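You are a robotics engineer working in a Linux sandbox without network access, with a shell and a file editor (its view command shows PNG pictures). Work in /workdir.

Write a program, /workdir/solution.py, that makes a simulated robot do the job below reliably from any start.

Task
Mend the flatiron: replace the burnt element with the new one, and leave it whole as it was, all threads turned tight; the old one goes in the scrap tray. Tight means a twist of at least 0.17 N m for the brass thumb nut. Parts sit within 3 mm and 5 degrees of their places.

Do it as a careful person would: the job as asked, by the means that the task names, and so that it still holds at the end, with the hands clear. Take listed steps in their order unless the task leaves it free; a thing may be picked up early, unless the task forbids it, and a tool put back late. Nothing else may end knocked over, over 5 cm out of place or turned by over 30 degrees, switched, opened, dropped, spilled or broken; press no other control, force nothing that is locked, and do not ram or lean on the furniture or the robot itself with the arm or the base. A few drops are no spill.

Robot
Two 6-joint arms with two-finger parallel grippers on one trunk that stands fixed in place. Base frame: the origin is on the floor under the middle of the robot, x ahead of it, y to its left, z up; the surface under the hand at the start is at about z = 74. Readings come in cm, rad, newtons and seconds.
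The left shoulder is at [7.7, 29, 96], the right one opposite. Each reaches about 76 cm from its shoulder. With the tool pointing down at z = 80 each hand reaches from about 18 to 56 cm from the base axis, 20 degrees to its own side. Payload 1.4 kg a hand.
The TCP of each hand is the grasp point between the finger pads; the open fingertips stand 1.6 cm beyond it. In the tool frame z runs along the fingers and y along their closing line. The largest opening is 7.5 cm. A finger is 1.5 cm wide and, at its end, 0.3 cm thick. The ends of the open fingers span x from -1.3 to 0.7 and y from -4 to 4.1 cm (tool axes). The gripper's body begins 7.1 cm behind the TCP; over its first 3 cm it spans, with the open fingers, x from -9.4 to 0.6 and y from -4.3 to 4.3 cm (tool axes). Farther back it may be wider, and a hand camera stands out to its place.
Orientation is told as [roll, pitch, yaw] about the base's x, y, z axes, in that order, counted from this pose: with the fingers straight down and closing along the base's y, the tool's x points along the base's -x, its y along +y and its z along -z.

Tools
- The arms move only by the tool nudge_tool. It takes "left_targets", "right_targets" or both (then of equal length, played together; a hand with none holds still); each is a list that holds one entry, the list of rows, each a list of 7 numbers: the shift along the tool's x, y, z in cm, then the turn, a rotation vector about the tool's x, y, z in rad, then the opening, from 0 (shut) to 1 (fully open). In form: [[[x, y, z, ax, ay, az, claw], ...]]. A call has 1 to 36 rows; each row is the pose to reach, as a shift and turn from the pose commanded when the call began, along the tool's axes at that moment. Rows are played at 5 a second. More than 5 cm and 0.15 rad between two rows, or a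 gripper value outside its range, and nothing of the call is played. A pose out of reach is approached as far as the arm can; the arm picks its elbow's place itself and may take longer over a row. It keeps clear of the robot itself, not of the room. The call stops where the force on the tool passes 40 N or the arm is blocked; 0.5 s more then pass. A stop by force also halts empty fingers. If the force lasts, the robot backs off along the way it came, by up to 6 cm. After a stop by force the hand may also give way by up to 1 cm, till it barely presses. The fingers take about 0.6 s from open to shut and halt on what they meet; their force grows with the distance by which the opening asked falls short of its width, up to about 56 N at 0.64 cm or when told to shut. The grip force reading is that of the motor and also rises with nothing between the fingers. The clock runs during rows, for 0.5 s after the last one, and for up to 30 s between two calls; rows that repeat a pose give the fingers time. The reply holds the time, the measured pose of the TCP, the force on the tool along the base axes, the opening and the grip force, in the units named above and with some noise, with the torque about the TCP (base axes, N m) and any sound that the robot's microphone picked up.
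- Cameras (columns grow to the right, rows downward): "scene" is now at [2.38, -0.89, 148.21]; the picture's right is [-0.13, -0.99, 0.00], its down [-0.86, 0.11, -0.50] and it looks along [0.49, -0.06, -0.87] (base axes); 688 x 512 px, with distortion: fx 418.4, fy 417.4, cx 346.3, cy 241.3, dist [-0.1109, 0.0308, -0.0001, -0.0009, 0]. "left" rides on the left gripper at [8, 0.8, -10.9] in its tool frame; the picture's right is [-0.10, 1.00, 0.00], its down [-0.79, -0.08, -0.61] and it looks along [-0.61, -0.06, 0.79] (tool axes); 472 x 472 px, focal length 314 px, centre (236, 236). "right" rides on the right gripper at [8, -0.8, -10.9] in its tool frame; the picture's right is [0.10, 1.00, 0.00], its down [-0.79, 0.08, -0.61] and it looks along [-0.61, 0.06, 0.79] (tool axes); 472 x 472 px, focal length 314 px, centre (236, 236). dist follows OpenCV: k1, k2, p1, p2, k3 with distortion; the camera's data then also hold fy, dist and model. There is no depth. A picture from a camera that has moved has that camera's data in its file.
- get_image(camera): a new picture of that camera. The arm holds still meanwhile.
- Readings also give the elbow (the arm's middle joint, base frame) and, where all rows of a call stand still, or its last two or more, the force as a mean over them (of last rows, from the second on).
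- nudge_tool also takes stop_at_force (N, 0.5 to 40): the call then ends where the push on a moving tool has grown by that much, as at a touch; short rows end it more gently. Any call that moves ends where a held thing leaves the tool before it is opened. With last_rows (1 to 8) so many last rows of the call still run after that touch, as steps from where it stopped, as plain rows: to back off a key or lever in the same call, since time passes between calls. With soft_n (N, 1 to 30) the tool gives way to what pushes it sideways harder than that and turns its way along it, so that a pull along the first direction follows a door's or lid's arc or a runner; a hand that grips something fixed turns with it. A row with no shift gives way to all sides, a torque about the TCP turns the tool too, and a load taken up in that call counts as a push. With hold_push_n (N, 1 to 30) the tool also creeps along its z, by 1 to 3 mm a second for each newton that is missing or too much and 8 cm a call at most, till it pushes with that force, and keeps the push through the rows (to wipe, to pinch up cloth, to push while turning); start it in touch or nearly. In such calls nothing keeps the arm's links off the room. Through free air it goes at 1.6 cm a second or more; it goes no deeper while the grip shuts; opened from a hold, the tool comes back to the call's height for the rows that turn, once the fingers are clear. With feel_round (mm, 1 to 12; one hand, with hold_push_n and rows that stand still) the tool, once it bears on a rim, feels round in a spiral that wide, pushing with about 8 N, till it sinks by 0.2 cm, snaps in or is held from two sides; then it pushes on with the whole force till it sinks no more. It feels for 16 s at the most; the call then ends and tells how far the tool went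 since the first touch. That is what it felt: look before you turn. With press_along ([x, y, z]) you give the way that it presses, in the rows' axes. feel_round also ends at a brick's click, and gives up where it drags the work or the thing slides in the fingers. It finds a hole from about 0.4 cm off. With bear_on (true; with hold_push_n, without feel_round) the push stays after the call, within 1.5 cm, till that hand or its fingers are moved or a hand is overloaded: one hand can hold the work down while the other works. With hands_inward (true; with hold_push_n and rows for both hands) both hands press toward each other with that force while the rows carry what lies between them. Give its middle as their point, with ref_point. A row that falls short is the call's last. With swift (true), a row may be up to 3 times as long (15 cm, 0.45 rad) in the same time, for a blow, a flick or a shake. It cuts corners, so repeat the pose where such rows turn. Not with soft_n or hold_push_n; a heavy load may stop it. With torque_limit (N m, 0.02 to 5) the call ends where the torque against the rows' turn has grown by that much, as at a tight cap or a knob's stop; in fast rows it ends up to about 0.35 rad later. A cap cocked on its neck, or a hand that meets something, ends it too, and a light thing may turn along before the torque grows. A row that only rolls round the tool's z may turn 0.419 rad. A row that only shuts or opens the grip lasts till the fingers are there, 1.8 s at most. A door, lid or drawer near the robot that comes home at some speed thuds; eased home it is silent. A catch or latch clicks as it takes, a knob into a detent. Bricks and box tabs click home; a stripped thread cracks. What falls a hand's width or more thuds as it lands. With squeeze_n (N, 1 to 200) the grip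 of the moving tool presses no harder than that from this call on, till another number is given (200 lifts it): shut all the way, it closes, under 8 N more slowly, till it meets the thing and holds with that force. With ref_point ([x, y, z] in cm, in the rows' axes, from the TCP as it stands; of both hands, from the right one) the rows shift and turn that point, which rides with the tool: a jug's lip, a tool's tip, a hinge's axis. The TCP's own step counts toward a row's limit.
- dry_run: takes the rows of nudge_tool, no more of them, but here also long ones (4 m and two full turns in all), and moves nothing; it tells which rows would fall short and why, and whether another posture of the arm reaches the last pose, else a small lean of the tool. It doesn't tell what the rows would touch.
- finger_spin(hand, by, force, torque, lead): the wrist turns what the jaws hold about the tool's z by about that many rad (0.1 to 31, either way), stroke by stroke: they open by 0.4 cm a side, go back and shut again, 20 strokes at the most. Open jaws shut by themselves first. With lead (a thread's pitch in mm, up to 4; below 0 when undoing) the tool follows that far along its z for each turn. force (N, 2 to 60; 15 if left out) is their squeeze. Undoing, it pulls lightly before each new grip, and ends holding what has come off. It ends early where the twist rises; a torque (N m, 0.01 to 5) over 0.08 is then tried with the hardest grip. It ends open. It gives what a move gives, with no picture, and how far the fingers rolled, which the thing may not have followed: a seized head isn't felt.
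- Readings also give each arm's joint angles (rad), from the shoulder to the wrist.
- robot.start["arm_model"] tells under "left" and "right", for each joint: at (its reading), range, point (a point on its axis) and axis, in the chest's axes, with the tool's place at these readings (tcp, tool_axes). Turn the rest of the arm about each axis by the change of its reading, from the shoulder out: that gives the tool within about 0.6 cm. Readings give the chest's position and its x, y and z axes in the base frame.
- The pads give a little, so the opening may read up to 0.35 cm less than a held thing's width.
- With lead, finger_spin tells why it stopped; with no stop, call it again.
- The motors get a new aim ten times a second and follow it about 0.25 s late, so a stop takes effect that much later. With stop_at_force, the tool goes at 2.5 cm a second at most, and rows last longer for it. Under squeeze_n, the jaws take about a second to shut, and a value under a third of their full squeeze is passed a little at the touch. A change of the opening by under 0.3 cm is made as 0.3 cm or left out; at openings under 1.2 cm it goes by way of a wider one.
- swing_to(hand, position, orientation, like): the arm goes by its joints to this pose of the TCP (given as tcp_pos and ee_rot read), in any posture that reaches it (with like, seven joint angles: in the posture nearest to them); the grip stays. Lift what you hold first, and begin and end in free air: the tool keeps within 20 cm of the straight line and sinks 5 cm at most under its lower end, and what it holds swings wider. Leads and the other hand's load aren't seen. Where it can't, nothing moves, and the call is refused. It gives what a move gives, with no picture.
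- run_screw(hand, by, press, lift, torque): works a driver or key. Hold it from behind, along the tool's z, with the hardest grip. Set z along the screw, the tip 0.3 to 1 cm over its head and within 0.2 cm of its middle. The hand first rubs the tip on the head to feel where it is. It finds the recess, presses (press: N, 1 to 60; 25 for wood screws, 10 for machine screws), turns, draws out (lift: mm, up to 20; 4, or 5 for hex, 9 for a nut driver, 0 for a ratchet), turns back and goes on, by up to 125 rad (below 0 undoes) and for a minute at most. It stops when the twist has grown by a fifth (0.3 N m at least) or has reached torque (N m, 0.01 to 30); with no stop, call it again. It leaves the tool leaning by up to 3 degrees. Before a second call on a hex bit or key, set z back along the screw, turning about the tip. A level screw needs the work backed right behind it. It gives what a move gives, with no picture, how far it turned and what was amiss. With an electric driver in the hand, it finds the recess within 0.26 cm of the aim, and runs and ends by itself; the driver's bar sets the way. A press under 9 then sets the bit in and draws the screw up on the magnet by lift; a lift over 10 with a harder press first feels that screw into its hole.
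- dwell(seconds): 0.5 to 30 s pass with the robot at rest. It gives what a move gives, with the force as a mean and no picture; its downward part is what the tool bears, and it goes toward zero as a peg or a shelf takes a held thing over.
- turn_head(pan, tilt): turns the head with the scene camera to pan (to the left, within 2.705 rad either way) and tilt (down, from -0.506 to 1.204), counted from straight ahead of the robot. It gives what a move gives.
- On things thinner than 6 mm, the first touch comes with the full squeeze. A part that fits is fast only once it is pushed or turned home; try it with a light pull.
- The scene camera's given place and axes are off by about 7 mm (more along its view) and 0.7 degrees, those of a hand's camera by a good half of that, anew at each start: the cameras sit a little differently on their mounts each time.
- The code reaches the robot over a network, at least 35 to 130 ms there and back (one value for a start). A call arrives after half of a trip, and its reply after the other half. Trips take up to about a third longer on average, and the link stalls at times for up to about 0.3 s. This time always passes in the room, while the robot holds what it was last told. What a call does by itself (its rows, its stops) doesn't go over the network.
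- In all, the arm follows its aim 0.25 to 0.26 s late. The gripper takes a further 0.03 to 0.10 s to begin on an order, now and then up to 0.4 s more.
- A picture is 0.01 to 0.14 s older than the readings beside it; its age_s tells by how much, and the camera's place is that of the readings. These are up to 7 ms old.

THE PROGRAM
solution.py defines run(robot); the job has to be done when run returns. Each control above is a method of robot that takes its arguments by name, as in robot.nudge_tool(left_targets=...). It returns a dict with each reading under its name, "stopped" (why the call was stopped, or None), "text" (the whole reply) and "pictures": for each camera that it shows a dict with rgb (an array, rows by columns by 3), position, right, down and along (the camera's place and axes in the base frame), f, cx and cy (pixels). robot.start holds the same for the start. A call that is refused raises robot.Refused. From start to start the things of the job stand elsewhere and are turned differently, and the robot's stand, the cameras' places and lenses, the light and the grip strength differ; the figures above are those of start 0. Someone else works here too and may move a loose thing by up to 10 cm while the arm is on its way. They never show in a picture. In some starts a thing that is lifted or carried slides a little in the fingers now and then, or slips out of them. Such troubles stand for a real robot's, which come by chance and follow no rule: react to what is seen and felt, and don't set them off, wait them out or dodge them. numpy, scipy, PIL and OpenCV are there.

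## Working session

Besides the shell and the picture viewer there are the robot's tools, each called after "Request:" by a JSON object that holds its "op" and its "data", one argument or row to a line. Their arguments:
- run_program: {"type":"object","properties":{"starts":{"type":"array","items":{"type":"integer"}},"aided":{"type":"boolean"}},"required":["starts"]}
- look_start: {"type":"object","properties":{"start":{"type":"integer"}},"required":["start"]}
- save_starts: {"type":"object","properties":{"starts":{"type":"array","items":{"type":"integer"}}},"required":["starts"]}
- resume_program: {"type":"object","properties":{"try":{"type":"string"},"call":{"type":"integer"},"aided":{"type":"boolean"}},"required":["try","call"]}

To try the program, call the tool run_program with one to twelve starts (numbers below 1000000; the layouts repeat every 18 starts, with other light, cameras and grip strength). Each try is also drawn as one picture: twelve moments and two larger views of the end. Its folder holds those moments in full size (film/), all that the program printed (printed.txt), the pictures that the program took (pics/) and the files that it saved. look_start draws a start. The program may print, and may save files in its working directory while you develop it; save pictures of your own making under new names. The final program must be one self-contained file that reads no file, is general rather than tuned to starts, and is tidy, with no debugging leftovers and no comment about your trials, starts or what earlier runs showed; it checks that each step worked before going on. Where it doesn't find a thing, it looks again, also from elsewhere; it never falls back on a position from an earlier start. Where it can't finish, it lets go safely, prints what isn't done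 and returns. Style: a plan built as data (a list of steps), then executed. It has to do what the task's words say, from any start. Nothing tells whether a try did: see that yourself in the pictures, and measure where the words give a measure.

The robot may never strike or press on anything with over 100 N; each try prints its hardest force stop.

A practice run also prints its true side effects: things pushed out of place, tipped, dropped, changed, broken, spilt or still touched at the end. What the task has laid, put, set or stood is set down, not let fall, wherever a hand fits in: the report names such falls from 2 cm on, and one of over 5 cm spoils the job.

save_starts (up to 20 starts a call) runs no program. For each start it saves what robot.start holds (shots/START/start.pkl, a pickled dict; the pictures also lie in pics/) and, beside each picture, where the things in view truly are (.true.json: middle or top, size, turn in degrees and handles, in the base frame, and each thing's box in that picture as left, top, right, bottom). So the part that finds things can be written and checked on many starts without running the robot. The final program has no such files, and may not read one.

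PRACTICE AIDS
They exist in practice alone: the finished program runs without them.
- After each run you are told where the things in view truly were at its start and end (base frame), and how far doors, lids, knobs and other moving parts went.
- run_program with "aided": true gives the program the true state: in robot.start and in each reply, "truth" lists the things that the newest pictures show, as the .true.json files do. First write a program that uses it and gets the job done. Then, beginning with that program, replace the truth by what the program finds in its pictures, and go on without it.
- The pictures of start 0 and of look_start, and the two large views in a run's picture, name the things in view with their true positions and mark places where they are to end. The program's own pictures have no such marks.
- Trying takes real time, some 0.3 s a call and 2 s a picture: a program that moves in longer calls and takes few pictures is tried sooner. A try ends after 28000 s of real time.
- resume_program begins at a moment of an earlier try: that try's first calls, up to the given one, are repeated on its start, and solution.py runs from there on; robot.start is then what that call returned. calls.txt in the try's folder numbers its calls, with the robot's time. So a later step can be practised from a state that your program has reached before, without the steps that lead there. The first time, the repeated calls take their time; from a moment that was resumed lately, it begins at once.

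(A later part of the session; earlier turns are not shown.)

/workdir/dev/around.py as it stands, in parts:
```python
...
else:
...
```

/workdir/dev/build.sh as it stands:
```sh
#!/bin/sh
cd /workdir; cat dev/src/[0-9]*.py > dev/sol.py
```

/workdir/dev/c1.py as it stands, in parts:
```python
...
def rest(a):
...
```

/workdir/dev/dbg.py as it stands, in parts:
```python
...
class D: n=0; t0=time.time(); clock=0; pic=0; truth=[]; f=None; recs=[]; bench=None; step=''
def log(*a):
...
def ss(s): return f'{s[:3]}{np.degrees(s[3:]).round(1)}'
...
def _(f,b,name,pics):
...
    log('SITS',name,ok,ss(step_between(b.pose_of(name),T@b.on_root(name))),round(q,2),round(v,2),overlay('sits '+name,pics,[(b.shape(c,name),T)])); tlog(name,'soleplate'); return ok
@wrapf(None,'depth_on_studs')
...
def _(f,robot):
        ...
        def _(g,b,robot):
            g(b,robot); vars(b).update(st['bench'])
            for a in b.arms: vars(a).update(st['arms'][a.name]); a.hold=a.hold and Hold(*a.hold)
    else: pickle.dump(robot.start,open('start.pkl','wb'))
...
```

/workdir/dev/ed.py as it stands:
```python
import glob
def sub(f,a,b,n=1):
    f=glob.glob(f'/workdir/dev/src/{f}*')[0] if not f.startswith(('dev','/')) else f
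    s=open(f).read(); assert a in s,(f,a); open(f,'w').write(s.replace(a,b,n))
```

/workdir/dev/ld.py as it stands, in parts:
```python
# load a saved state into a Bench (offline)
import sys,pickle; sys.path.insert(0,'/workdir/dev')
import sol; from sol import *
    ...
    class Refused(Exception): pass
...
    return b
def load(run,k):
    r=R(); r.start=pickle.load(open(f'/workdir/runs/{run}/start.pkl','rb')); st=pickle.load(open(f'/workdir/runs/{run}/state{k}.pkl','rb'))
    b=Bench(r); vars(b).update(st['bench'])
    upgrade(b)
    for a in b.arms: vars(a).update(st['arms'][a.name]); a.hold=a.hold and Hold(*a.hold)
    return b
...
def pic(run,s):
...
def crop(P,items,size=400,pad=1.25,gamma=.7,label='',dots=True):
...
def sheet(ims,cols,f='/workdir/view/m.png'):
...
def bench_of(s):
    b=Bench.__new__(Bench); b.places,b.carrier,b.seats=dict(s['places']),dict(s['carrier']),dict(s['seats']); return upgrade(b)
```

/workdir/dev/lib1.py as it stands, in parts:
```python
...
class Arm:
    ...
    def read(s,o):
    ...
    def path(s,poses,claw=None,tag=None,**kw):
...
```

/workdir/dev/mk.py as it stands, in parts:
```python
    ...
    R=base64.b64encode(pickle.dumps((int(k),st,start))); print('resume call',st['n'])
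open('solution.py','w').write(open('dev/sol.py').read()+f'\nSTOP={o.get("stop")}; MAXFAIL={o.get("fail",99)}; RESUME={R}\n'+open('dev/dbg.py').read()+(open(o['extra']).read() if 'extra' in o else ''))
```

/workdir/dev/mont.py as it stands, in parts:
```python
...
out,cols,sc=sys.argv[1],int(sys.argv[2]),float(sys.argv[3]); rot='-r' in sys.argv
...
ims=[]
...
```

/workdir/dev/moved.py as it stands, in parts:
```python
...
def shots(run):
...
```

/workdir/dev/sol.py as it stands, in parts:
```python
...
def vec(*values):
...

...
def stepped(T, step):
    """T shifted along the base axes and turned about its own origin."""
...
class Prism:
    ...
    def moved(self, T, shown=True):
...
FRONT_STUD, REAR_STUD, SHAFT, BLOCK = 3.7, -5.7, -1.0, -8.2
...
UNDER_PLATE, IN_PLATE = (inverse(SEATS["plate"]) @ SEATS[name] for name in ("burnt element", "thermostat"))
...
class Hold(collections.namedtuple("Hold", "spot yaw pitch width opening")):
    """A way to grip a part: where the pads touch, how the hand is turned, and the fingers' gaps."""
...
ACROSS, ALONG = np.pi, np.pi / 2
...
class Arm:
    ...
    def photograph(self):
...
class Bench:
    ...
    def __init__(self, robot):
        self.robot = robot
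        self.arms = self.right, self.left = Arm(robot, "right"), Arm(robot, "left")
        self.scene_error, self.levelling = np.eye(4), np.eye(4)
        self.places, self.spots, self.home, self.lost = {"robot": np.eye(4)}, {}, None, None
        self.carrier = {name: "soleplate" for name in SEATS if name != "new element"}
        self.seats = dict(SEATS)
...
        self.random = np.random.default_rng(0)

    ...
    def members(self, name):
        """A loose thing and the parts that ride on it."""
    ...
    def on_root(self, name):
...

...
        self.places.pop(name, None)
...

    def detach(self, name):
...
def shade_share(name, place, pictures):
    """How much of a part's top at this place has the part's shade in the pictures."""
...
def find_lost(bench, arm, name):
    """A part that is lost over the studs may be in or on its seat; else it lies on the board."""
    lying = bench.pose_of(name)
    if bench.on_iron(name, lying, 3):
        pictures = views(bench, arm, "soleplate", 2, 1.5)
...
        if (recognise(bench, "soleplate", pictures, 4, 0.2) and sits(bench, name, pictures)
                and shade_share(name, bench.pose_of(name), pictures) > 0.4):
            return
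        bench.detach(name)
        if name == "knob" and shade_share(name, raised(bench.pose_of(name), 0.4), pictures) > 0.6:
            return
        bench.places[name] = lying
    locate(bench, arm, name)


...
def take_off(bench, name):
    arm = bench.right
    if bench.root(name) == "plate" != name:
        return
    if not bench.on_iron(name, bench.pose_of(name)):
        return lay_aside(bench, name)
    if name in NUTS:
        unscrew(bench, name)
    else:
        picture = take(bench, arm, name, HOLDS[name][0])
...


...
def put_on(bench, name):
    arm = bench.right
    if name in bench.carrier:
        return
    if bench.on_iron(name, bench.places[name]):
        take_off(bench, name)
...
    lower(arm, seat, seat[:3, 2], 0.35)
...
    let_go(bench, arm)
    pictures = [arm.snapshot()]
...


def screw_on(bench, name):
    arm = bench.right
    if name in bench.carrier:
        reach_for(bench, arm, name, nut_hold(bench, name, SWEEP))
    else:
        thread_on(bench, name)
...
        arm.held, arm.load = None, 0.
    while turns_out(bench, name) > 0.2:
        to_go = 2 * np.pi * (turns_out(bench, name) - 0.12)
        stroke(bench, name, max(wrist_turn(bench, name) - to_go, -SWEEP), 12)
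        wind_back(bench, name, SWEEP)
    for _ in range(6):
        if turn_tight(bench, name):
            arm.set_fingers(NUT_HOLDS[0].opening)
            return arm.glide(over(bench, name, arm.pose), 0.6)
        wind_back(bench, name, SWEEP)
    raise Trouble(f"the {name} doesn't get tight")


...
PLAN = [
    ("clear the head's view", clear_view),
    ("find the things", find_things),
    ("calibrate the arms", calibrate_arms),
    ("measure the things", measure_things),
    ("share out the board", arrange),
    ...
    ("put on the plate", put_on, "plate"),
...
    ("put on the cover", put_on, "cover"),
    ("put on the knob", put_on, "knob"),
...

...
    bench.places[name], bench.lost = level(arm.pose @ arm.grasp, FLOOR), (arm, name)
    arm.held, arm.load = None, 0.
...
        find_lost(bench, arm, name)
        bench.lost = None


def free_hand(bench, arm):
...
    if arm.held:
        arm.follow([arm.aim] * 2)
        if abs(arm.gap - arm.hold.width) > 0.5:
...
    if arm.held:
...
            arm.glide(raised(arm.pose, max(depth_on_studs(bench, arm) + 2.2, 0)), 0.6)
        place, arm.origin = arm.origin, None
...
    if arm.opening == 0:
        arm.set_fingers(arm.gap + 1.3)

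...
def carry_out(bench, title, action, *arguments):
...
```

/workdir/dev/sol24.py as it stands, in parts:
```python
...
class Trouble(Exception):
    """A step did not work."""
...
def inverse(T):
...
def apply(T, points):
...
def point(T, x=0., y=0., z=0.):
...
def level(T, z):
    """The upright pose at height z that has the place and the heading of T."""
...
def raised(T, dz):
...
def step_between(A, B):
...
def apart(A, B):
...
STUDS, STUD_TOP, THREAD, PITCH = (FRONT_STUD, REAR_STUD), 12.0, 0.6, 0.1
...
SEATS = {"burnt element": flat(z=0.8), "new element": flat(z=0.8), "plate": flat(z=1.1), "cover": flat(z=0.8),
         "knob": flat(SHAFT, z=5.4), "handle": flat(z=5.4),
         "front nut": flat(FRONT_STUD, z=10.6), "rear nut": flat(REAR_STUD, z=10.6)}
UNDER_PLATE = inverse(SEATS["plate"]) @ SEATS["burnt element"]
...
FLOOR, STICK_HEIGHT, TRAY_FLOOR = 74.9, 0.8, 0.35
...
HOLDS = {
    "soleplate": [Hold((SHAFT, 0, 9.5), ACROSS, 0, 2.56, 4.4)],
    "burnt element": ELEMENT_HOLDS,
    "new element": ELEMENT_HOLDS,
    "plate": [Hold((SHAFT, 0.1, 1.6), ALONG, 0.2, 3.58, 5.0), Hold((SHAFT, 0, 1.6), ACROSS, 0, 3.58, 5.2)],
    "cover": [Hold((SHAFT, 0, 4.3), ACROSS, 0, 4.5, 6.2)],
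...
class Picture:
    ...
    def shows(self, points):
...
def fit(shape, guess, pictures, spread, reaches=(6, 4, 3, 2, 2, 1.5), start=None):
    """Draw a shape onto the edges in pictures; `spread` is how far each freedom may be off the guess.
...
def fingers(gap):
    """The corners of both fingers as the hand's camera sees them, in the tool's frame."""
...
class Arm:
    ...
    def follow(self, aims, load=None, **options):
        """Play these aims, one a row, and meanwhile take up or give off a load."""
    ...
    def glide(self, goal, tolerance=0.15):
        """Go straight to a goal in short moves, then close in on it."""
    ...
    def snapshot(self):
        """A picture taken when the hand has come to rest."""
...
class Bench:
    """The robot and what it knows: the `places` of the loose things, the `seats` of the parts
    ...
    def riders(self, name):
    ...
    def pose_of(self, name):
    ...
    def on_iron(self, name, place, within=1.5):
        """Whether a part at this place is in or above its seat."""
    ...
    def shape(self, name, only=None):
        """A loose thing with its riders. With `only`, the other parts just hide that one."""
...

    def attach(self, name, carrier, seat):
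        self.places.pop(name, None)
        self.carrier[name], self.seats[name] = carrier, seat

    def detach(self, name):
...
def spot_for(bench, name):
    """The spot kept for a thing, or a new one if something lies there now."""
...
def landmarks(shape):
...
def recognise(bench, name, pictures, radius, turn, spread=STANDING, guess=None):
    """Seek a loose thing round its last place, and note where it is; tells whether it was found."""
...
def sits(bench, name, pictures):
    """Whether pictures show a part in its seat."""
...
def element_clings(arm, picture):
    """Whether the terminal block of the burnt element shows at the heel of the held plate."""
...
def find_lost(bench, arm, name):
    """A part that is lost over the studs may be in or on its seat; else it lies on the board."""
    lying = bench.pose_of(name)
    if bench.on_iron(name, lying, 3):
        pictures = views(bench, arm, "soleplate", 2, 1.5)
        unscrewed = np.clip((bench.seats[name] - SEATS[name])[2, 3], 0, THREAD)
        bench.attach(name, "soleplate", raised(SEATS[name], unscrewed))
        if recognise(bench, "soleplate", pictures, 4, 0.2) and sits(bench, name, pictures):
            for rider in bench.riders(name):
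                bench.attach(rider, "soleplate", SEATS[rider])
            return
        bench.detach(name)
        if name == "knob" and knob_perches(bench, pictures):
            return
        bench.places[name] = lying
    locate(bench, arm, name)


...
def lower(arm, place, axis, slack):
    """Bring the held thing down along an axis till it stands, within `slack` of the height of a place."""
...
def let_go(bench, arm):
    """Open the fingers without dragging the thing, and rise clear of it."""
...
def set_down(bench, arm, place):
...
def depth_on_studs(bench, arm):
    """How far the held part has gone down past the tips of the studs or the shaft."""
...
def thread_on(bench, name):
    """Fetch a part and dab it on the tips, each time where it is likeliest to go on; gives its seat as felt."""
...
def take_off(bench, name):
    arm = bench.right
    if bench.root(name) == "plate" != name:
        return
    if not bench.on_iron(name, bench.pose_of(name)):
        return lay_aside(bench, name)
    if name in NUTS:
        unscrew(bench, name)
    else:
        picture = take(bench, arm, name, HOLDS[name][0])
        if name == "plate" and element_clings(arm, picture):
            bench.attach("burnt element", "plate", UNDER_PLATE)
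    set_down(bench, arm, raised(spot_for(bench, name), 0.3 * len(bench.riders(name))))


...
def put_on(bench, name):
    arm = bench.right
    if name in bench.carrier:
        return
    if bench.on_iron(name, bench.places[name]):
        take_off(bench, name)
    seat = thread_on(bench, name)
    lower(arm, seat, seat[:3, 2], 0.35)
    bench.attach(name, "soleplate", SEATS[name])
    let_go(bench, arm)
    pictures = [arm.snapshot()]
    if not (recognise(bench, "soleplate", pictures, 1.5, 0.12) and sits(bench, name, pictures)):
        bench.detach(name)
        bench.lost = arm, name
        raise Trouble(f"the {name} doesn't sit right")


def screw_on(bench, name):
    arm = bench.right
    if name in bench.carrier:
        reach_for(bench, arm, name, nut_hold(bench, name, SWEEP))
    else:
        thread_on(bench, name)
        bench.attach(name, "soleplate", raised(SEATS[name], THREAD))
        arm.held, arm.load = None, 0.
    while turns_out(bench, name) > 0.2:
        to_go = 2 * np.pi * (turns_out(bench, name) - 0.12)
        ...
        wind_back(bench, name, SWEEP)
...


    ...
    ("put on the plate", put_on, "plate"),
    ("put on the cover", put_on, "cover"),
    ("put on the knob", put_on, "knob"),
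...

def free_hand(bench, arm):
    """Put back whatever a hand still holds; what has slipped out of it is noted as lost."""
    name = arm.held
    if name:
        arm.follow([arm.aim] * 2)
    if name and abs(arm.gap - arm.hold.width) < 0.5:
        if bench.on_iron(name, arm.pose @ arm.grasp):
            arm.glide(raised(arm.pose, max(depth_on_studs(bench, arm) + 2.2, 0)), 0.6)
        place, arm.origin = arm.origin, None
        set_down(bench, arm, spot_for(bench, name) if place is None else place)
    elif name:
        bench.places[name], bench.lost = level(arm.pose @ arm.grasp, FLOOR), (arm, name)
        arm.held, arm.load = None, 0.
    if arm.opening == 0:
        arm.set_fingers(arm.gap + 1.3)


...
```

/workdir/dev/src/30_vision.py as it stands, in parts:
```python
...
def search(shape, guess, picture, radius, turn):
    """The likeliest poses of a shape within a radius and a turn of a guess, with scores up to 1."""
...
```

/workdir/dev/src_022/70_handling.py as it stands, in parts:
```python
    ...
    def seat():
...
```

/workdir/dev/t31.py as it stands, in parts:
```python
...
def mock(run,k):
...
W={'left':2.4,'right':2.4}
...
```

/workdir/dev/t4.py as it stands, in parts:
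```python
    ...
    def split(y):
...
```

```bash
cd /workdir; cat dev/t8.py; cat dev/mock.sh; cat dev/t31.py
```

```text
# kinematic mock: planner and logic only
import sys,json,pickle,time; sys.path.insert(0,'dev')
import sol; from sol import *
np.set_printoptions(precision=1,suppress=True,linewidth=200)
def truth(s):
    t={}
    for c in('left','right','scene'):
        for th in json.load(open(f'shots/{s}/pics/000_{c}.true.json'))['things']: t[th['name']]=th
    t.setdefault('scrap tray',dict(centre=[70.3,2.2],yaw=-138))
    return {k:flat(*t[n]['centre'][:2],z,np.radians(t[n]['yaw'])) for k,n,z in[('board','iron repair board',74.9),('soleplate','soleplate',74.9),('tray','scrap tray',74.9),('new element','new element',75.7),('sticks','new element',74.9)]}
class Mock:
    class Refused(Exception): pass
    def __init__(s,n): s.start=pickle.load(open(f'shots/{n}/start.pkl','rb')); s.t=0; s.calls=0; s.o=dict(s.start); s.T={a:downward(*s.start[a+'_tcp_pos'],*s.start[a+'_ee_rot'][::-1]) for a in('left','right')}
    def swing_to(s,**k): return s.o
    def nudge_tool(s,**k):
        a='left' if 'left_targets' in k else 'right'; rows=np.array(k[a+'_targets'][0]); P=pose(np.vstack([[0,0,0],rows[:,:3]]),np.vstack([[0,0,0],rows[:,3:6]]))
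        d=np.array([step_between(A,B) for A,B in zip(P,P[1:])]); m=3 if k.get('swift') else 1
        if np.linalg.norm(d[:,:3],axis=1).max()>5*m or np.linalg.norm(d[:,3:],axis=1).max()>.15*m: raise RuntimeError(f'long row {np.linalg.norm(d[:,:3],axis=1)} {np.linalg.norm(d[:,3:],axis=1)*100}')
        s.T[a]=s.T[a]@P[-1]; s.t+=.6+.2*len(rows); s.calls+=1
        s.o[a+'_tcp_pos']=s.T[a][:3,3]; s.o[a+'_ee_rot']=Rotation.from_matrix(s.T[a][:3,:3]@np.diag([-1,1,-1])).as_euler('xyz'); s.o[a+'_finger_gap']=max(rows[-1,6]*7.5,2.4); s.o[a+'_wrist_torque']=[0,0,.8]
        return s.o
Arm.sag=lambda a,m:0*m
lo=sol.lay_out; LM=[]
def lay(b,c,x): o=lo(b,c,x); LM.append(o[0]); lay.n=[len(v) for v in c.values()]; return o
sol.lay_out=lay
def main(n):
    LM.clear()
    r=Mock(n); b=Bench(r); b.places.update(truth(n)); b.home=b.places['soleplate']; out=[]
    Arm.photograph=lambda a:a.develop(a.robot.start['pictures'][a.name])
    sol.recognise_nut=sol.recognise=lambda *a,**k:True; sol.sits=lambda *a:True; sol.check_grasp=lambda b,a:a.photograph(); sol.fit=lambda s,g,*a:(g,1,1)
    def grip(b,a,name,h,sq=0):
        a.set_fingers(0)
        if h not in HOLDS[name][:1] or name=='soleplate' or a.name=='left': out.append(f'{name[:4]}:{a.name[0]}{h.yaw:.1f}/{h.pitch}')
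    sol.grip=grip; sol.feel_tip=lambda b,a,s:touch_tips(a,s,.7); sol.element_clings=lambda *a:True; sol.lower=lambda a,p,x,s:a.glide(p@inverse(a.grasp))
    for title,f,*args in PLAN:
        t=time.time()
        try:
            if f in(find_things,measure_things): continue
            if f is calibrate_arms:
                for a in b.arms: g=a.given_mount; tour(b,a); a.given_mount=g
                locate(b,b.right,'soleplate'); locate(b,b.right,'new element'); continue
            f(b,*args)
            if f is arrange: out.append(f'arr {time.time()-t:.0f}s {len(LM)} {max(LM):.1f} {lay.n[:4]} iron {b.spots["soleplate"][:2,3]} {np.degrees(yaw_of(b.spots["soleplate"])):.0f}'); pickle.dump((b.places,b.spots),open(f'/tmp/lay{n}.pkl','wb'))
        except Trouble as e: out.append(f'!! {title}: {e}'); break
    print(n,round(r.t),r.calls,' '.join(out),flush=True)
if __name__=='__main__':
    for n in sys.argv[1:]: main(int(n))
#!/bin/sh
cd /workdir; sh dev/build.sh; export OMP_NUM_THREADS=1; python dev/t8.py 0 1 2 3 4 5 6 7 8 > /tmp/m1 2>&1 & python dev/t8.py 9 10 11 12 13 14 15 16 17 > /tmp/m2 2>&1; wait; cat /tmp/m1 /tmp/m2 | sed 's/\(fron\|rear\):r[-0-9./]* *//g' | cut -c1-200
# stochastic mock from real states: python t31.py seed0 nseeds moveprob RUN...
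import os; os.chdir('/workdir')
from ld import *
import t8,time,io,contextlib
def mock(run,k):
    b=load(run,k); r=t8.Mock(0); r.start=b.robot.start; b.robot=r
    for a in b.arms:
        a.robot=r; T=inverse(a.frame)@a.command; r.T[a.name]=T
        r.o[a.name+'_tcp_pos']=T[:3,3]; r.o[a.name+'_ee_rot']=Rotation.from_matrix(T[:3,:3]@np.diag([-1,1,-1])).as_euler('xyz')
    return b
Arm.photograph=lambda a:a.develop(a.robot.start['pictures'][a.name])
sol.recognise_nut=sol.recognise=lambda *a,**k:True; sol.check_grasp=lambda b,a:a.photograph()
sol.sits=lambda *a:True; sol.fit=lambda s,g,*a:(g,1,1); sol.element_clings=lambda *a:True; sol.lower=lambda a,p,x,s:a.glide(p@inverse(a.grasp)); sol.feel_tip=lambda b,a,s:touch_tips(a,s,.7)
out=[]; rng=None; pend={}
def grip(b,a,name,h,sq=0):
    a.set_fingers(0); b.robot.o[a.name+'_finger_gap']=h.width; W[a.name]=h.width
    if name in b.places and not b.on_iron(name,b.places[name]):
        e=hold_ease(b,a,name,h,b.places[name])
        if e<.3: out.append(f'{name[:5]}:e{e:.1f}')
W={'left':2.4,'right':2.4}
n0=t8.Mock.nudge_tool
def nudge(s,**k):
    o=n0(s,**k); a='left' if 'left_targets' in k else 'right'; c=k[a+'_targets'][0][-1][6]; o[a+'_finger_gap']=c*7.5 if c else W[a]; return o
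t8.Mock.nudge_tool=nudge
sol.grip=grip
g0,l0=sol.glance,sol.locate
def glance(b,a,name):
    if sys._getframe(1).f_code.co_name=='reach_for' and name not in pend and name!='soleplate' and rng.random()<float(sys.argv[3]):
        for _ in range(30):
            d,t=rng.uniform(3,10),rng.uniform(0,6.3); T=stepped(b.places[name],vec(d*np.cos(t),d*np.sin(t),0,0,0,rng.uniform(-.4,.4)))
            if b.support(name,T)>1 and clearance(apply(T,footprint(name)),b.obstacles(name,'sticks' if name=='new element' else ''))>1.5:
                pend[name]=T; out.append('M:'+name[:5]); return False
    return g0(b,a,name)
def locate(b,a,name):
    if pend.get(name) is not None: b.places[name]=pend[name]; pend[name]=None
    l0(b,a,name)
sol.glance,sol.locate=glance,locate
for run in sys.argv[4:]:
  for seed in range(int(sys.argv[1]),int(sys.argv[1])+int(sys.argv[2])):
    out.clear(); pend.clear(); t8.LM.clear(); t=time.time(); b=mock(run,4); b.random=np.random.default_rng(seed); rng=np.random.default_rng([seed,int(run[9:])]); ok=True
    for step in PLAN[4:]:
        with contextlib.redirect_stdout(io.StringIO()) as f: ok=carry_out(b,*step)
        c=collections.Counter(l for l in f.getvalue().split('\n') if l and 'been moved' not in l); out+=[f'[{k[9:]} x{v}]' for k,v in c.items()]
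        if not ok: break
    print(run,seed,'ok' if ok else 'FAIL',f'{max(t8.LM):.1f}',' '.join(out),flush=True)
```

```bash
cd /workdir; cat > /tmp/e.py <<'E'
import sys; sys.path.insert(0,'/workdir/dev')
from ed import sub
sub('80','''        if name == "plate" and element_clings(arm, picture):
            bench.attach("burnt element", "plate", UNDER_PLATE)
    set_down(bench, arm, raised(spot_for(bench, name), 0.3 * len(bench.riders(name))))''','''        if name == "plate" and "burnt element" in bench.carrier:
            bench.attach("burnt element", "plate" if element_clings(arm, picture) else "soleplate")
    set_down(bench, arm, raised(spot_for(bench, name), 0.3 * (bench.carrier.get("burnt element") == name)))''')
sub('50','''    def attach(self, name, carrier, seat):
        self.places.pop(name, None)
        self.carrier[name], self.seats[name] = carrier, seat
''','''    def attach(self, name, carrier="soleplate", height=0.):
        self.places.pop(name, None)
        self.carrier[name] = carrier
        self.seats[name] = inverse(SEATS.get(carrier, np.eye(4))) @ raised(SEATS[name], height)
''')
sub('50','''self.attach("thermostat", "plate", IN_PLATE)''','''self.attach("thermostat", "plate")''')
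sub('80','''    seat = thread_on(bench, name)
    lower(arm, seat, seat[:3, 2], 0.35)
    bench.attach(name, "soleplate", SEATS[name])
    let_go(bench, arm)
    pictures = [arm.snapshot()]
    if not (recognise(bench, "soleplate", pictures, 1.5, 0.12) and sits(bench, name, pictures)):
        bench.detach(name)
        bench.lost = arm, name
        raise Trouble(f"the {name} doesn't sit right")
''','''    seat, parts = thread_on(bench, name), bench.members(name)
    lower(arm, seat, seat[:3, 2], 0.35)
    bench.attach(name)
    let_go(bench, arm)
    pictures = [arm.snapshot()]
    iron_seen = recognise(bench, "soleplate", pictures, 1.5, 0.12)
    for part in parts:
        if not (iron_seen and sits(bench, part, pictures)):
            bench.detach(part)
            bench.lost = arm, part
            raise Trouble(f"the {part} doesn't sit right")
''')
sub('80','''bench.attach(name, "soleplate", raised(SEATS[name], THREAD))''','''bench.attach(name, height=THREAD)''')
sub('60','''        unscrewed = np.clip((bench.seats[name] - SEATS[name])[2, 3], 0, THREAD)
        bench.attach(name, "soleplate", raised(SEATS[name], unscrewed))
''','''        bench.attach(name, height=np.clip((bench.seats[name] - SEATS[name])[2, 3], 0, THREAD))
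''')
sub('80','''    ("put on the cover", put_on''','''    ("put on the thermostat", put_on, "thermostat"),
    ("put on the cover", put_on''')
sub('80','''def free_hand(bench, arm):
    """Put back whatever a hand still holds; what has slipped out of it is noted as lost."""
    name = arm.held
    if name:
        arm.follow([arm.aim] * 2)
    if name and abs(arm.gap - arm.hold.width) < 0.5:
        if bench.on_iron(name, arm.pose @ arm.grasp):
            arm.glide(raised(arm.pose, max(depth_on_studs(bench, arm) + 2.2, 0)), 0.6)
        place, arm.origin = arm.origin, None
        set_down(bench, arm, spot_for(bench, name) if place is None else place)
    elif name:
        bench.places[name], bench.lost = level(arm.pose @ arm.grasp, FLOOR), (arm, name)
        arm.held, arm.load = None, 0.
    if arm.opening == 0:
''','''def note_slip(bench, arm):
    """The held thing has slipped out. If it is the plate, the thermostat may have stayed in the fingers."""
    name, hold = arm.held, HOLDS["thermostat"][0]
    bench.places[name], bench.lost = level(arm.pose @ arm.grasp, FLOOR), (arm, name)
    arm.held, arm.load = None, 0.
    if bench.carrier.get("thermostat") == name == "plate" and abs(arm.gap - hold.width) < 0.5:
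        bench.detach("thermostat")
        arm.held, arm.hold, arm.grasp, arm.origin = "thermostat", hold, arm.grasp @ raised(IN_PLATE, -0.7), None
        find_lost(bench, arm, name)
        bench.lost = None


def free_hand(bench, arm):
    """Put back whatever a hand still holds."""
    if arm.held:
        arm.follow([arm.aim] * 2)
        if abs(arm.gap - arm.hold.width) > 0.5:
            note_slip(bench, arm)
    if arm.held:
        if bench.on_iron(arm.held, arm.pose @ arm.grasp):
            arm.glide(raised(arm.pose, max(depth_on_studs(bench, arm) + 2.2, 0)), 0.6)
        place, arm.origin = arm.origin, None
        set_down(bench, arm, spot_for(bench, arm.held) if place is None else place)
    if arm.opening == 0:
''')
sub('dev/dbg.py',"""ok=f(b,name,pics); c=b.carrier[name]; T,q,v=D.recs[-1]
    log('SITS',name,ok,ss(step_between(b.places[c]@b.seats[name],T@b.seats[name]))""","""ok=f(b,name,pics); c='soleplate'; T,q,v=D.recs[-1]
    log('SITS',name,ok,ss(step_between(b.pose_of(name),T@b.on_root(name)))""")
sub('dev/ld.py',"""    for a in b.arms: vars(a).update""","""    upgrade(b)
    for a in b.arms: vars(a).update""")
sub('dev/ld.py',"""def load(""","""def upgrade(b):
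    if 'thermostat' not in b.seats: b.attach('thermostat','plate')
    return b
def load(""")
sub('dev/ld.py',"dict(s['seats']); return b","dict(s['seats']); return upgrade(b)")
E
python /tmp/e.py; sh dev/build.sh; python dev/lint.py; cat dev/src_024/[0-9]*.py > dev/sol24.py
cd dev; cat > t35.py <<'E'
from ld import *
import sol24,collections
res=collections.defaultdict(list); ims=[]
for run in sorted(glob.glob('/workdir/runs/02[23]_start*')):
    run=run.split('/')[-1]
    for s in shots(run):
        if 'soleplate' not in s['places'] or s['step'].startswith(('calib','measure','undo','tighten')): continue
        b=bench_of(s); on=set(b.members('soleplate'))
        o=sol24.Bench.__new__(sol24.Bench); o.places,o.carrier,o.seats=dict(s['places']),dict(s['carrier']),dict(s['seats'])
        if s['held']=='plate' and 'put on' in s['step']:
            P=pic(run,s); a=(s['tool']@s['grasp'],[P],[0.3, 0.3, 0.1, 0.03, 0.03, 0.03],(12, 8, 6, 4, 3, 2, 2))
            T,q,_=fit(b.shape('plate'),*a); U,r,_=fit(o.shape('plate'),*a); d=step_between(np.eye(4),inverse(U)@T)
            for k in range(6): res[f'grasp d{k}'].append(d[k]*(1 if k<3 else 57))
            res['grasp share new'].append(q); res['grasp share old'].append(r)
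        if s['held']: continue
        if 'plate' in on and 'cover' not in on:
            P=pic(run,s); T=b.places['soleplate']
            if P.shows(apply(T,landmarks(b.shape('soleplate')))).mean()<.45 or np.linalg.norm(point(T)-point(P.eye))>27: continue
            res['iron seen'].append(recognise(b,'soleplate',[P],1.5,.12)); res['sits plate'].append(sits(b,'plate',[P])); res['sits th'].append(sits(b,'thermostat',[P]))
            U,q,_=fit(b.shape('soleplate','thermostat'),b.places['soleplate'],[P],[.3]*3+[1e-4]*3); res['th share'].append(q)
            for k in range(3): res[f'th off{k}'].append((inverse(b.places['soleplate'])@U)[k,3])
            res['shade plate'].append(shade_share('plate',b.pose_of('plate'),[P])); res['shade th'].append(shade_share('thermostat',b.pose_of('thermostat'),[P]))
            if len(ims)<6 and len(res['th share'])%7==0: ims.append(crop(P,[(b.shape('soleplate','thermostat'),U)],220,1.8))
        if 'plate' in b.places and s['step'] in('free the plate','put on the plate') and apart(s['tool'],b.places['plate'])<6:
            P=pic(run,s); res['plate seen new'].append(recognise(b,'plate',[P],1.5,.12)); res['plate seen old'].append(sol24.recognise(o,'plate',[P],1.5,.12)); res['plate d'].append(apart(b.places['plate'],o.places['plate']))
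for k in sorted(res):
    v=np.array(res[k],float); print(k.ljust(28),len(v),np.nanpercentile(v,[0,10,50,90,100]),v.mean().round(2))
sheet(ims,6)
E
python t35.py
```

```text
unused local contour eye
unused local hides eye
unused attr left
undefined set() lines 1817
grasp d0                     99 [-0.07 -0.05 -0.01  0.01  0.02] -0.02
grasp d1                     99 [-0.01 -0.    0.    0.01  0.02] 0.01
grasp d2                     99 [-0.04 -0.03 -0.01  0.01  0.01] -0.01
grasp d3                     99 [-0.6  -0.43  0.28  0.58  0.81] 0.17
grasp d4                     99 [-1.05 -0.87 -0.26  0.27  0.45] -0.31
grasp d5                     99 [-0.45 -0.35 -0.1   0.09  0.18] -0.12
grasp share new              99 [0.88 0.92 0.96 0.98 1.  ] 0.96
grasp share old              99 [0.91 0.95 0.98 1.   1.  ] 0.98
plate d                      41 [0.   0.01 0.02 0.04 0.24] 0.02
plate seen new               41 [1. 1. 1. 1. 1.] 1.0
plate seen old               41 [1. 1. 1. 1. 1.] 1.0Traceback (most recent call last):
  File "/workdir/dev/t35.py", line 28, in <module>
    sheet(ims,6)
    ~~~~~^^^^^^^
  File "/workdir/dev/ld.py", line 33, in sheet
    ims=ims+[ims[0]*0]*(-len(ims)%cols); cv2.imwrite(f,np.vstack([np.hstack(ims[i:i+cols]) for i in range(0,len(ims),cols)]))
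             ~~~^^^
IndexError: list index out of range
```

View /workdir/view/m.png

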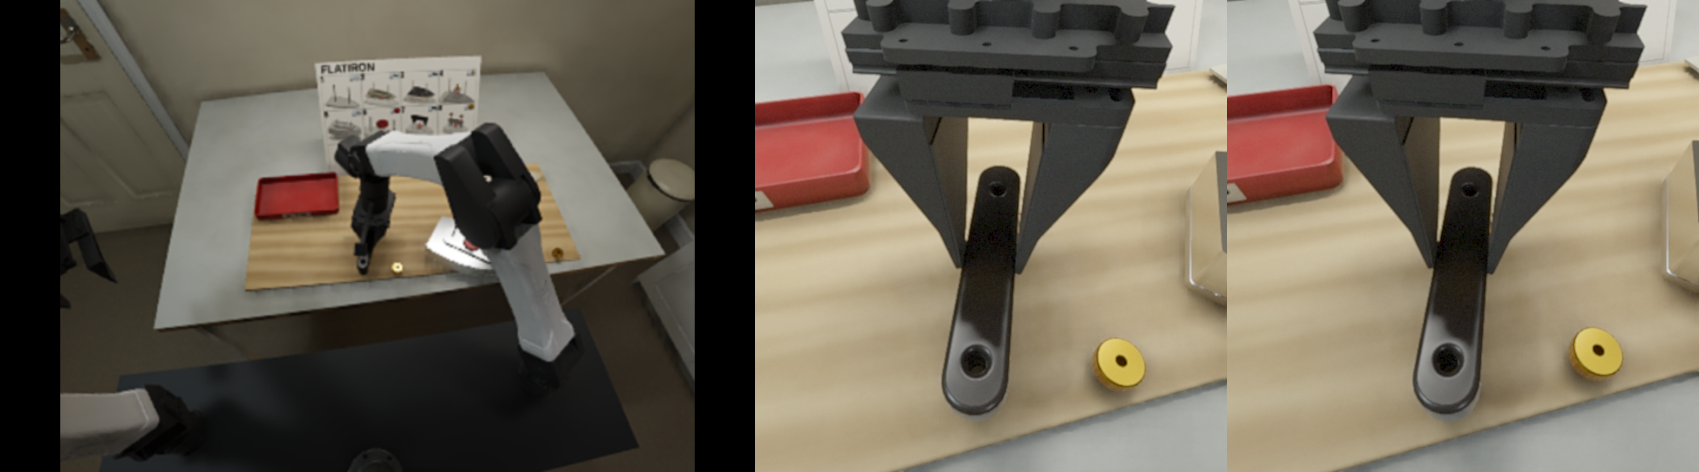

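```bash
cd /workdir; cat > /tmp/e.py <<'E'
import sys; sys.path.insert(0,'/workdir/dev')
from ed import sub
sub('50','''        """A loose thing with its riders. With `only`, the other parts just hide that one."""
        return [prism.moved(self.on_root(member), only in (None, member))
''','''        """A loose thing with its riders. The thermostat, which has play, or all but `only` just hide the rest."""
        shown = {only} if only else {name} | SEATS.keys() - {"thermostat"}
        return [prism.moved(self.on_root(member), member in shown)
''')
E
python /tmp/e.py; sh dev/build.sh; cd dev; sed -i 's/>27: continue/>35: continue/' t35.py; python t35.py
```

```text
Traceback (most recent call last):
  File "/workdir/dev/t35.py", line 23, in <module>
    if len(ims)<6 and len(res['th share'])%7==0: ims.append(crop(P,[(b.shape('soleplate','thermostat'),U)],220,1.8))
                                                            ~~~~^^^^^^^^^^^^^^^^^^^^^^^^^^^^^^^^^^^^^^^^^^^^^^^^^^^
  File "/workdir/dev/ld.py", line 27, in crop
    a=np.vstack(pts); c=(a.min(0)+a.max(0))/2; s=size/((a.max(0)-a.min(0)).max()*pad)
                         ~~~~~^^^
ValueError: zero-size array to reduction operation minimum which has no identity
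```

View /workdir/view/m.png

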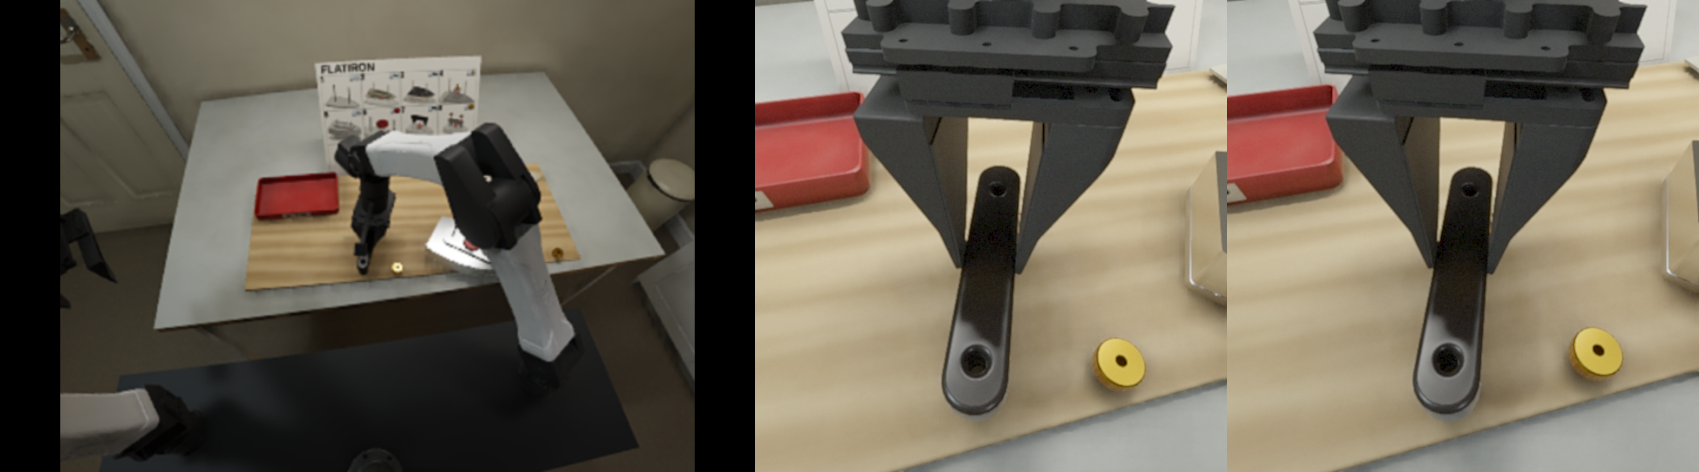

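```bash
cd /workdir/dev; sed -i "s/if 'plate' in on and 'cover' not in on:/if 'plate' in on and 'cover' not in on and apart(s['tool'],b.places['soleplate'])<5:/" t35.py; python t35.py
```

```text
grasp d0                     99 [-0. -0.  0.  0.  0.] 0.0
grasp d1                     99 [-0. -0.  0.  0.  0.] 0.0
grasp d2                     99 [-0. -0.  0.  0.  0.] -0.0
grasp d3                     99 [-0. -0.  0.  0.  0.] -0.0
grasp d4                     99 [-0. -0. -0.  0.  0.] -0.0
grasp d5                     99 [-0. -0.  0.  0.  0.] 0.0
grasp share new              99 [0.91 0.95 0.98 1.   1.  ] 0.98
grasp share old              99 [0.91 0.95 0.98 1.   1.  ] 0.98
iron seen                    76 [1. 1. 1. 1. 1.] 1.0
plate d                      41 [0. 0. 0. 0. 0.] 0.0
plate seen new               41 [1. 1. 1. 1. 1.] 1.0
plate seen old               41 [1. 1. 1. 1. 1.] 1.0
shade plate                  76 [0.47 0.63 1.   1.   1.  ] 0.89
shade th                     76 [0.   0.   0.86 1.   1.  ] 0.66
sits plate                   76 [0. 1. 1. 1. 1.] 0.96
sits th                      76 [0. 0. 1. 1. 1.] 0.78
th off0                      76 [-0.47 -0.12 -0.01  0.07  0.37] -0.01
th off1                      76 [-0.26 -0.08  0.04  0.1   0.24] 0.03
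th off2                      76 [-0.25 -0.22 -0.12  0.03  0.19] -0.1
th share                     76 [0.11 0.27 1.   1.   1.  ] 0.79
```

```bash
cd /workdir/dev; cat > t36.py <<'E'
from ld import *
import collections
res=collections.defaultdict(list); ims=[]
for run in sorted(glob.glob('/workdir/runs/02[23]_start*')):
    run=run.split('/')[-1]
    for s in shots(run):
        if s['held'] or 'soleplate' not in s['places'] or s['step'].startswith(('calib','measure','undo','tighten')): continue
        b=bench_of(s); on=set(b.members('soleplate'))
        if 'plate' in on and 'cover' not in on and apart(s['tool'],b.places['soleplate'])<5:
            P=pic(run,s); recognise(b,'soleplate',[P],1.5,.12); ok=sits(b,'thermostat',[P]); k=s['step']
            U,q,_=fit(b.shape('soleplate','thermostat'),b.places['soleplate'],[P],[.3]*3+[1e-4]*3); sh=shade_share('thermostat',b.pose_of('thermostat'),[P])
            res[k+' ok'].append(ok); res[k+' plate ok'].append(sits(b,'plate',[P])); res[k+' q'].append(q); res[k+' sh'].append(sh)
            if (not ok or sh<.4) : ims.append(crop(P,[(b.shape('soleplate','thermostat'),U)],200,2.2,label=f'{run[9:]} {k[:3]}{k[-5:]} {q:.2f} {sh:.1f}'))
for k in sorted(res):
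    v=np.array(res[k],float); print(k.ljust(28),len(v),np.nanpercentile(v,[0,10,50,90,100]),v.mean().round(2))
sheet(ims[::2][:14],7)
E
python t36.py
```

```text
put on the cover ok          40 [0. 0. 1. 1. 1.] 0.57
put on the cover plate ok    40 [0. 1. 1. 1. 1.] 0.92
put on the cover q           40 [0.11 0.2  0.53 1.   1.  ] 0.59
put on the cover sh          40 [0.   0.   0.28 0.97 1.  ] 0.37
put on the plate ok          19 [1. 1. 1. 1. 1.] 1.0
put on the plate plate ok    19 [1. 1. 1. 1. 1.] 1.0
put on the plate q           19 [0.97 0.99 1.   1.   1.  ] 1.0
put on the plate sh          19 [0.65 0.82 0.98 1.   1.  ] 0.92
take off the plate ok        19 [1. 1. 1. 1. 1.] 1.0
take off the plate plate ok  19 [1. 1. 1. 1. 1.] 1.0
take off the plate q         19 [0.97 1.   1.   1.   1.  ] 1.0
take off the plate sh        19 [0.76 0.87 1.   1.   1.  ] 0.97
```

```bash
cd /workdir; cat > dev/x_thermo.py <<'E'

PLAN[16:16]=[("take out the thermostat",take_off,"thermostat")]
TITLES=[s[0] for s in PLAN]+["let go safely"]
E
cd dev; cat > t37.py <<'E'
# mock: the plate slips in the carry and the thermostat stays in the fingers
import sys; runs=sys.argv[2:]; at=sys.argv[1]; sys.argv=['',0,0,0]
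exec(open('/workdir/dev/t31.py').read())
sol.shade_share=lambda *a:0.
for run in runs:
    b=mock(run,4); rng=np.random.default_rng(0); st={'n':0}; out.clear()
    def cg(b,a):
        if a.held=='plate' and sys._getframe(1).f_code.co_name==at and not st['n']:
            st['n']=1; W[a.name]=2.8; pend['plate']=stepped(b.spots['plate'],vec(1,1,0,0,0,.3)); raise Trouble('the plate has slipped')
        return a.photograph()
    sol.check_grasp=cg
    for step in PLAN[4:]:
        ok=carry_out(b,*step)
        if not ok: break
    print(run,ok,out,b.carrier,flush=True)
E
export OMP_NUM_THREADS=1; (timeout 500 python t37.py hover_over_seat 022_start76 022_start89 > /tmp/a1 2>&1 &) ; timeout 500 python t37.py set_down 022_start77 022_start81 > /tmp/a2 2>&1; sleep 10; cat /tmp/a1 /tmp/a2 | cut -c1-330
```

```text
Couldn't put on the plate: the plate has slipped.
022_start76 True [] {'new element': 'soleplate', 'plate': 'soleplate', 'thermostat': 'soleplate', 'cover': 'soleplate', 'knob': 'soleplate', 'handle': 'soleplate', 'front nut': 'soleplate', 'rear nut': 'soleplate'}
Couldn't put on the plate: the plate has slipped.
022_start89 True [] {'new element': 'soleplate', 'plate': 'soleplate', 'thermostat': 'soleplate', 'cover': 'soleplate', 'knob': 'soleplate', 'handle': 'soleplate', 'front nut': 'soleplate', 'rear nut': 'soleplate'}
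Couldn't take off the plate: the plate has slipped.
022_start77 True [] {'new element': 'soleplate', 'plate': 'soleplate', 'thermostat': 'soleplate', 'cover': 'soleplate', 'knob': 'soleplate', 'handle': 'soleplate', 'front nut': 'soleplate', 'rear nut': 'soleplate'}
Couldn't take off the plate: the plate has slipped.
022_start81 True [] {'new element': 'soleplate', 'plate': 'soleplate', 'thermostat': 'soleplate', 'cover': 'soleplate', 'knob': 'soleplate', 'handle': 'soleplate', 'front nut': 'soleplate', 'rear nut': 'soleplate'}
```

```bash
cd /workdir; python - <<'E'
import re,glob,numpy as np
np.set_printoptions(precision=2,suppress=True,linewidth=200)
Z=[];big=[]
for f in sorted(glob.glob('runs/02[0-3]_start*/log.txt')):
    first=False
    for l in open(f):
        if ' TAKE ' in l or 'grip/set_fingers' in l: first=True
        m=re.search(r'GRASP (.*?) d \[(.*?)\]\[(.*?)\] nom \[(.*?)\]\[(.*?)\] share \[(.*?)\]',l)
        if m:
            v=[np.array(g.split(),float) for g in m.groups()[1:]]
            if m.group(1)=='plate' and first: Z.append(np.r_[v[2],v[3]])
            if not first and v[4].max()>.75 and (np.abs(v[0]).max()>.3 or np.abs(v[1]).max()>4) and 'element' not in m.group(1): big.append((f[5:-8],l.split()[0],m.group(1),v[0],v[1]))
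            first=False
print(np.percentile(Z,[0,10,50,90,100],axis=0))
for b in big: print(*b)
E
```

```text
[[-0.28 -0.14 -0.14 -2.   -0.7  -1.5 ]
 [-0.18 -0.05 -0.06 -0.5  -0.3  -0.44]
 [-0.06 -0.01  0.01 -0.3  -0.1  -0.2 ]
 [ 0.06  0.03  0.07  0.    0.24  0.  ]
 [ 0.14  0.05  0.21  0.2   1.    0.2 ]]
020_start48 390 cover [0.12 0.05 0.41] [-0.8  0.7  0.3]
020_start48 866 front nut [ 0.01 -0.02 -0.24] [-0.  -5.8 -0. ]
020_start51 370 cover [0.09 0.04 0.56] [-0.4  0.5  0.1]
021_start55 462 plate [-0.15 -0.    0.4 ] [-0.4 -3.2  0.1]
021_start56 681 rear nut [-0.25  0.03  0.4 ] [-0.   0.2 -0. ]
021_start62 883 front nut [-0.17  0.37  0.33] [-0.1 -0.   0.1]
021_start71 654 handle [ 0.09 -0.03  0.56] [ 0.2 -0.2 -0. ]
022_start77 296 handle [ 0.08 -0.04  0.41] [ 0.3 -0.6  0.1]
022_start84 544 cover [0.04 0.03 0.37] [-0.5 -0.2 -0.1]
022_start84 625 handle [ 0.2  -0.07  0.83] [0.8 0.5 0.2]
022_start89 534 cover [0.08 0.07 0.5 ] [-1.   0.3 -0.3]
023_start93 299 handle [-0.35 -0.    0.32] [-0.1 -1.2 -0.5]
```

```bash
cd /workdir; cat > /tmp/e.py <<'E'
import sys; sys.path.insert(0,'/workdir/dev')
from ed import sub
sub('25','''[Hold((SHAFT, 0.1, 1.6), ALONG, 0.2, 3.58, 5.0), Hold((SHAFT, 0, 1.6), ACROSS''','''[Hold((SHAFT, 0.1, 1.45), ALONG, 0.2, 3.58, 5.0), Hold((SHAFT, 0, 1.45), ACROSS''')
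sub('25','''[Hold((0, 0, 0.9), yaw, 0, 3.9''','''[Hold((0, 0, 0.8), yaw, 0, 3.9''')
sub('70','''raised(place @ inverse(arm.grasp), 2.2))''','''raised(place @ inverse(arm.grasp), 3.))''')
E
python /tmp/e.py; python dev/mk.py extra=dev/x_thermo.py; python dev/lint.py; rm -rf dev/src_025; cp -r dev/src dev/src_025
```

```text
unused local contour eye
unused local hides eye
unused attr left
undefined set() lines 1818
```

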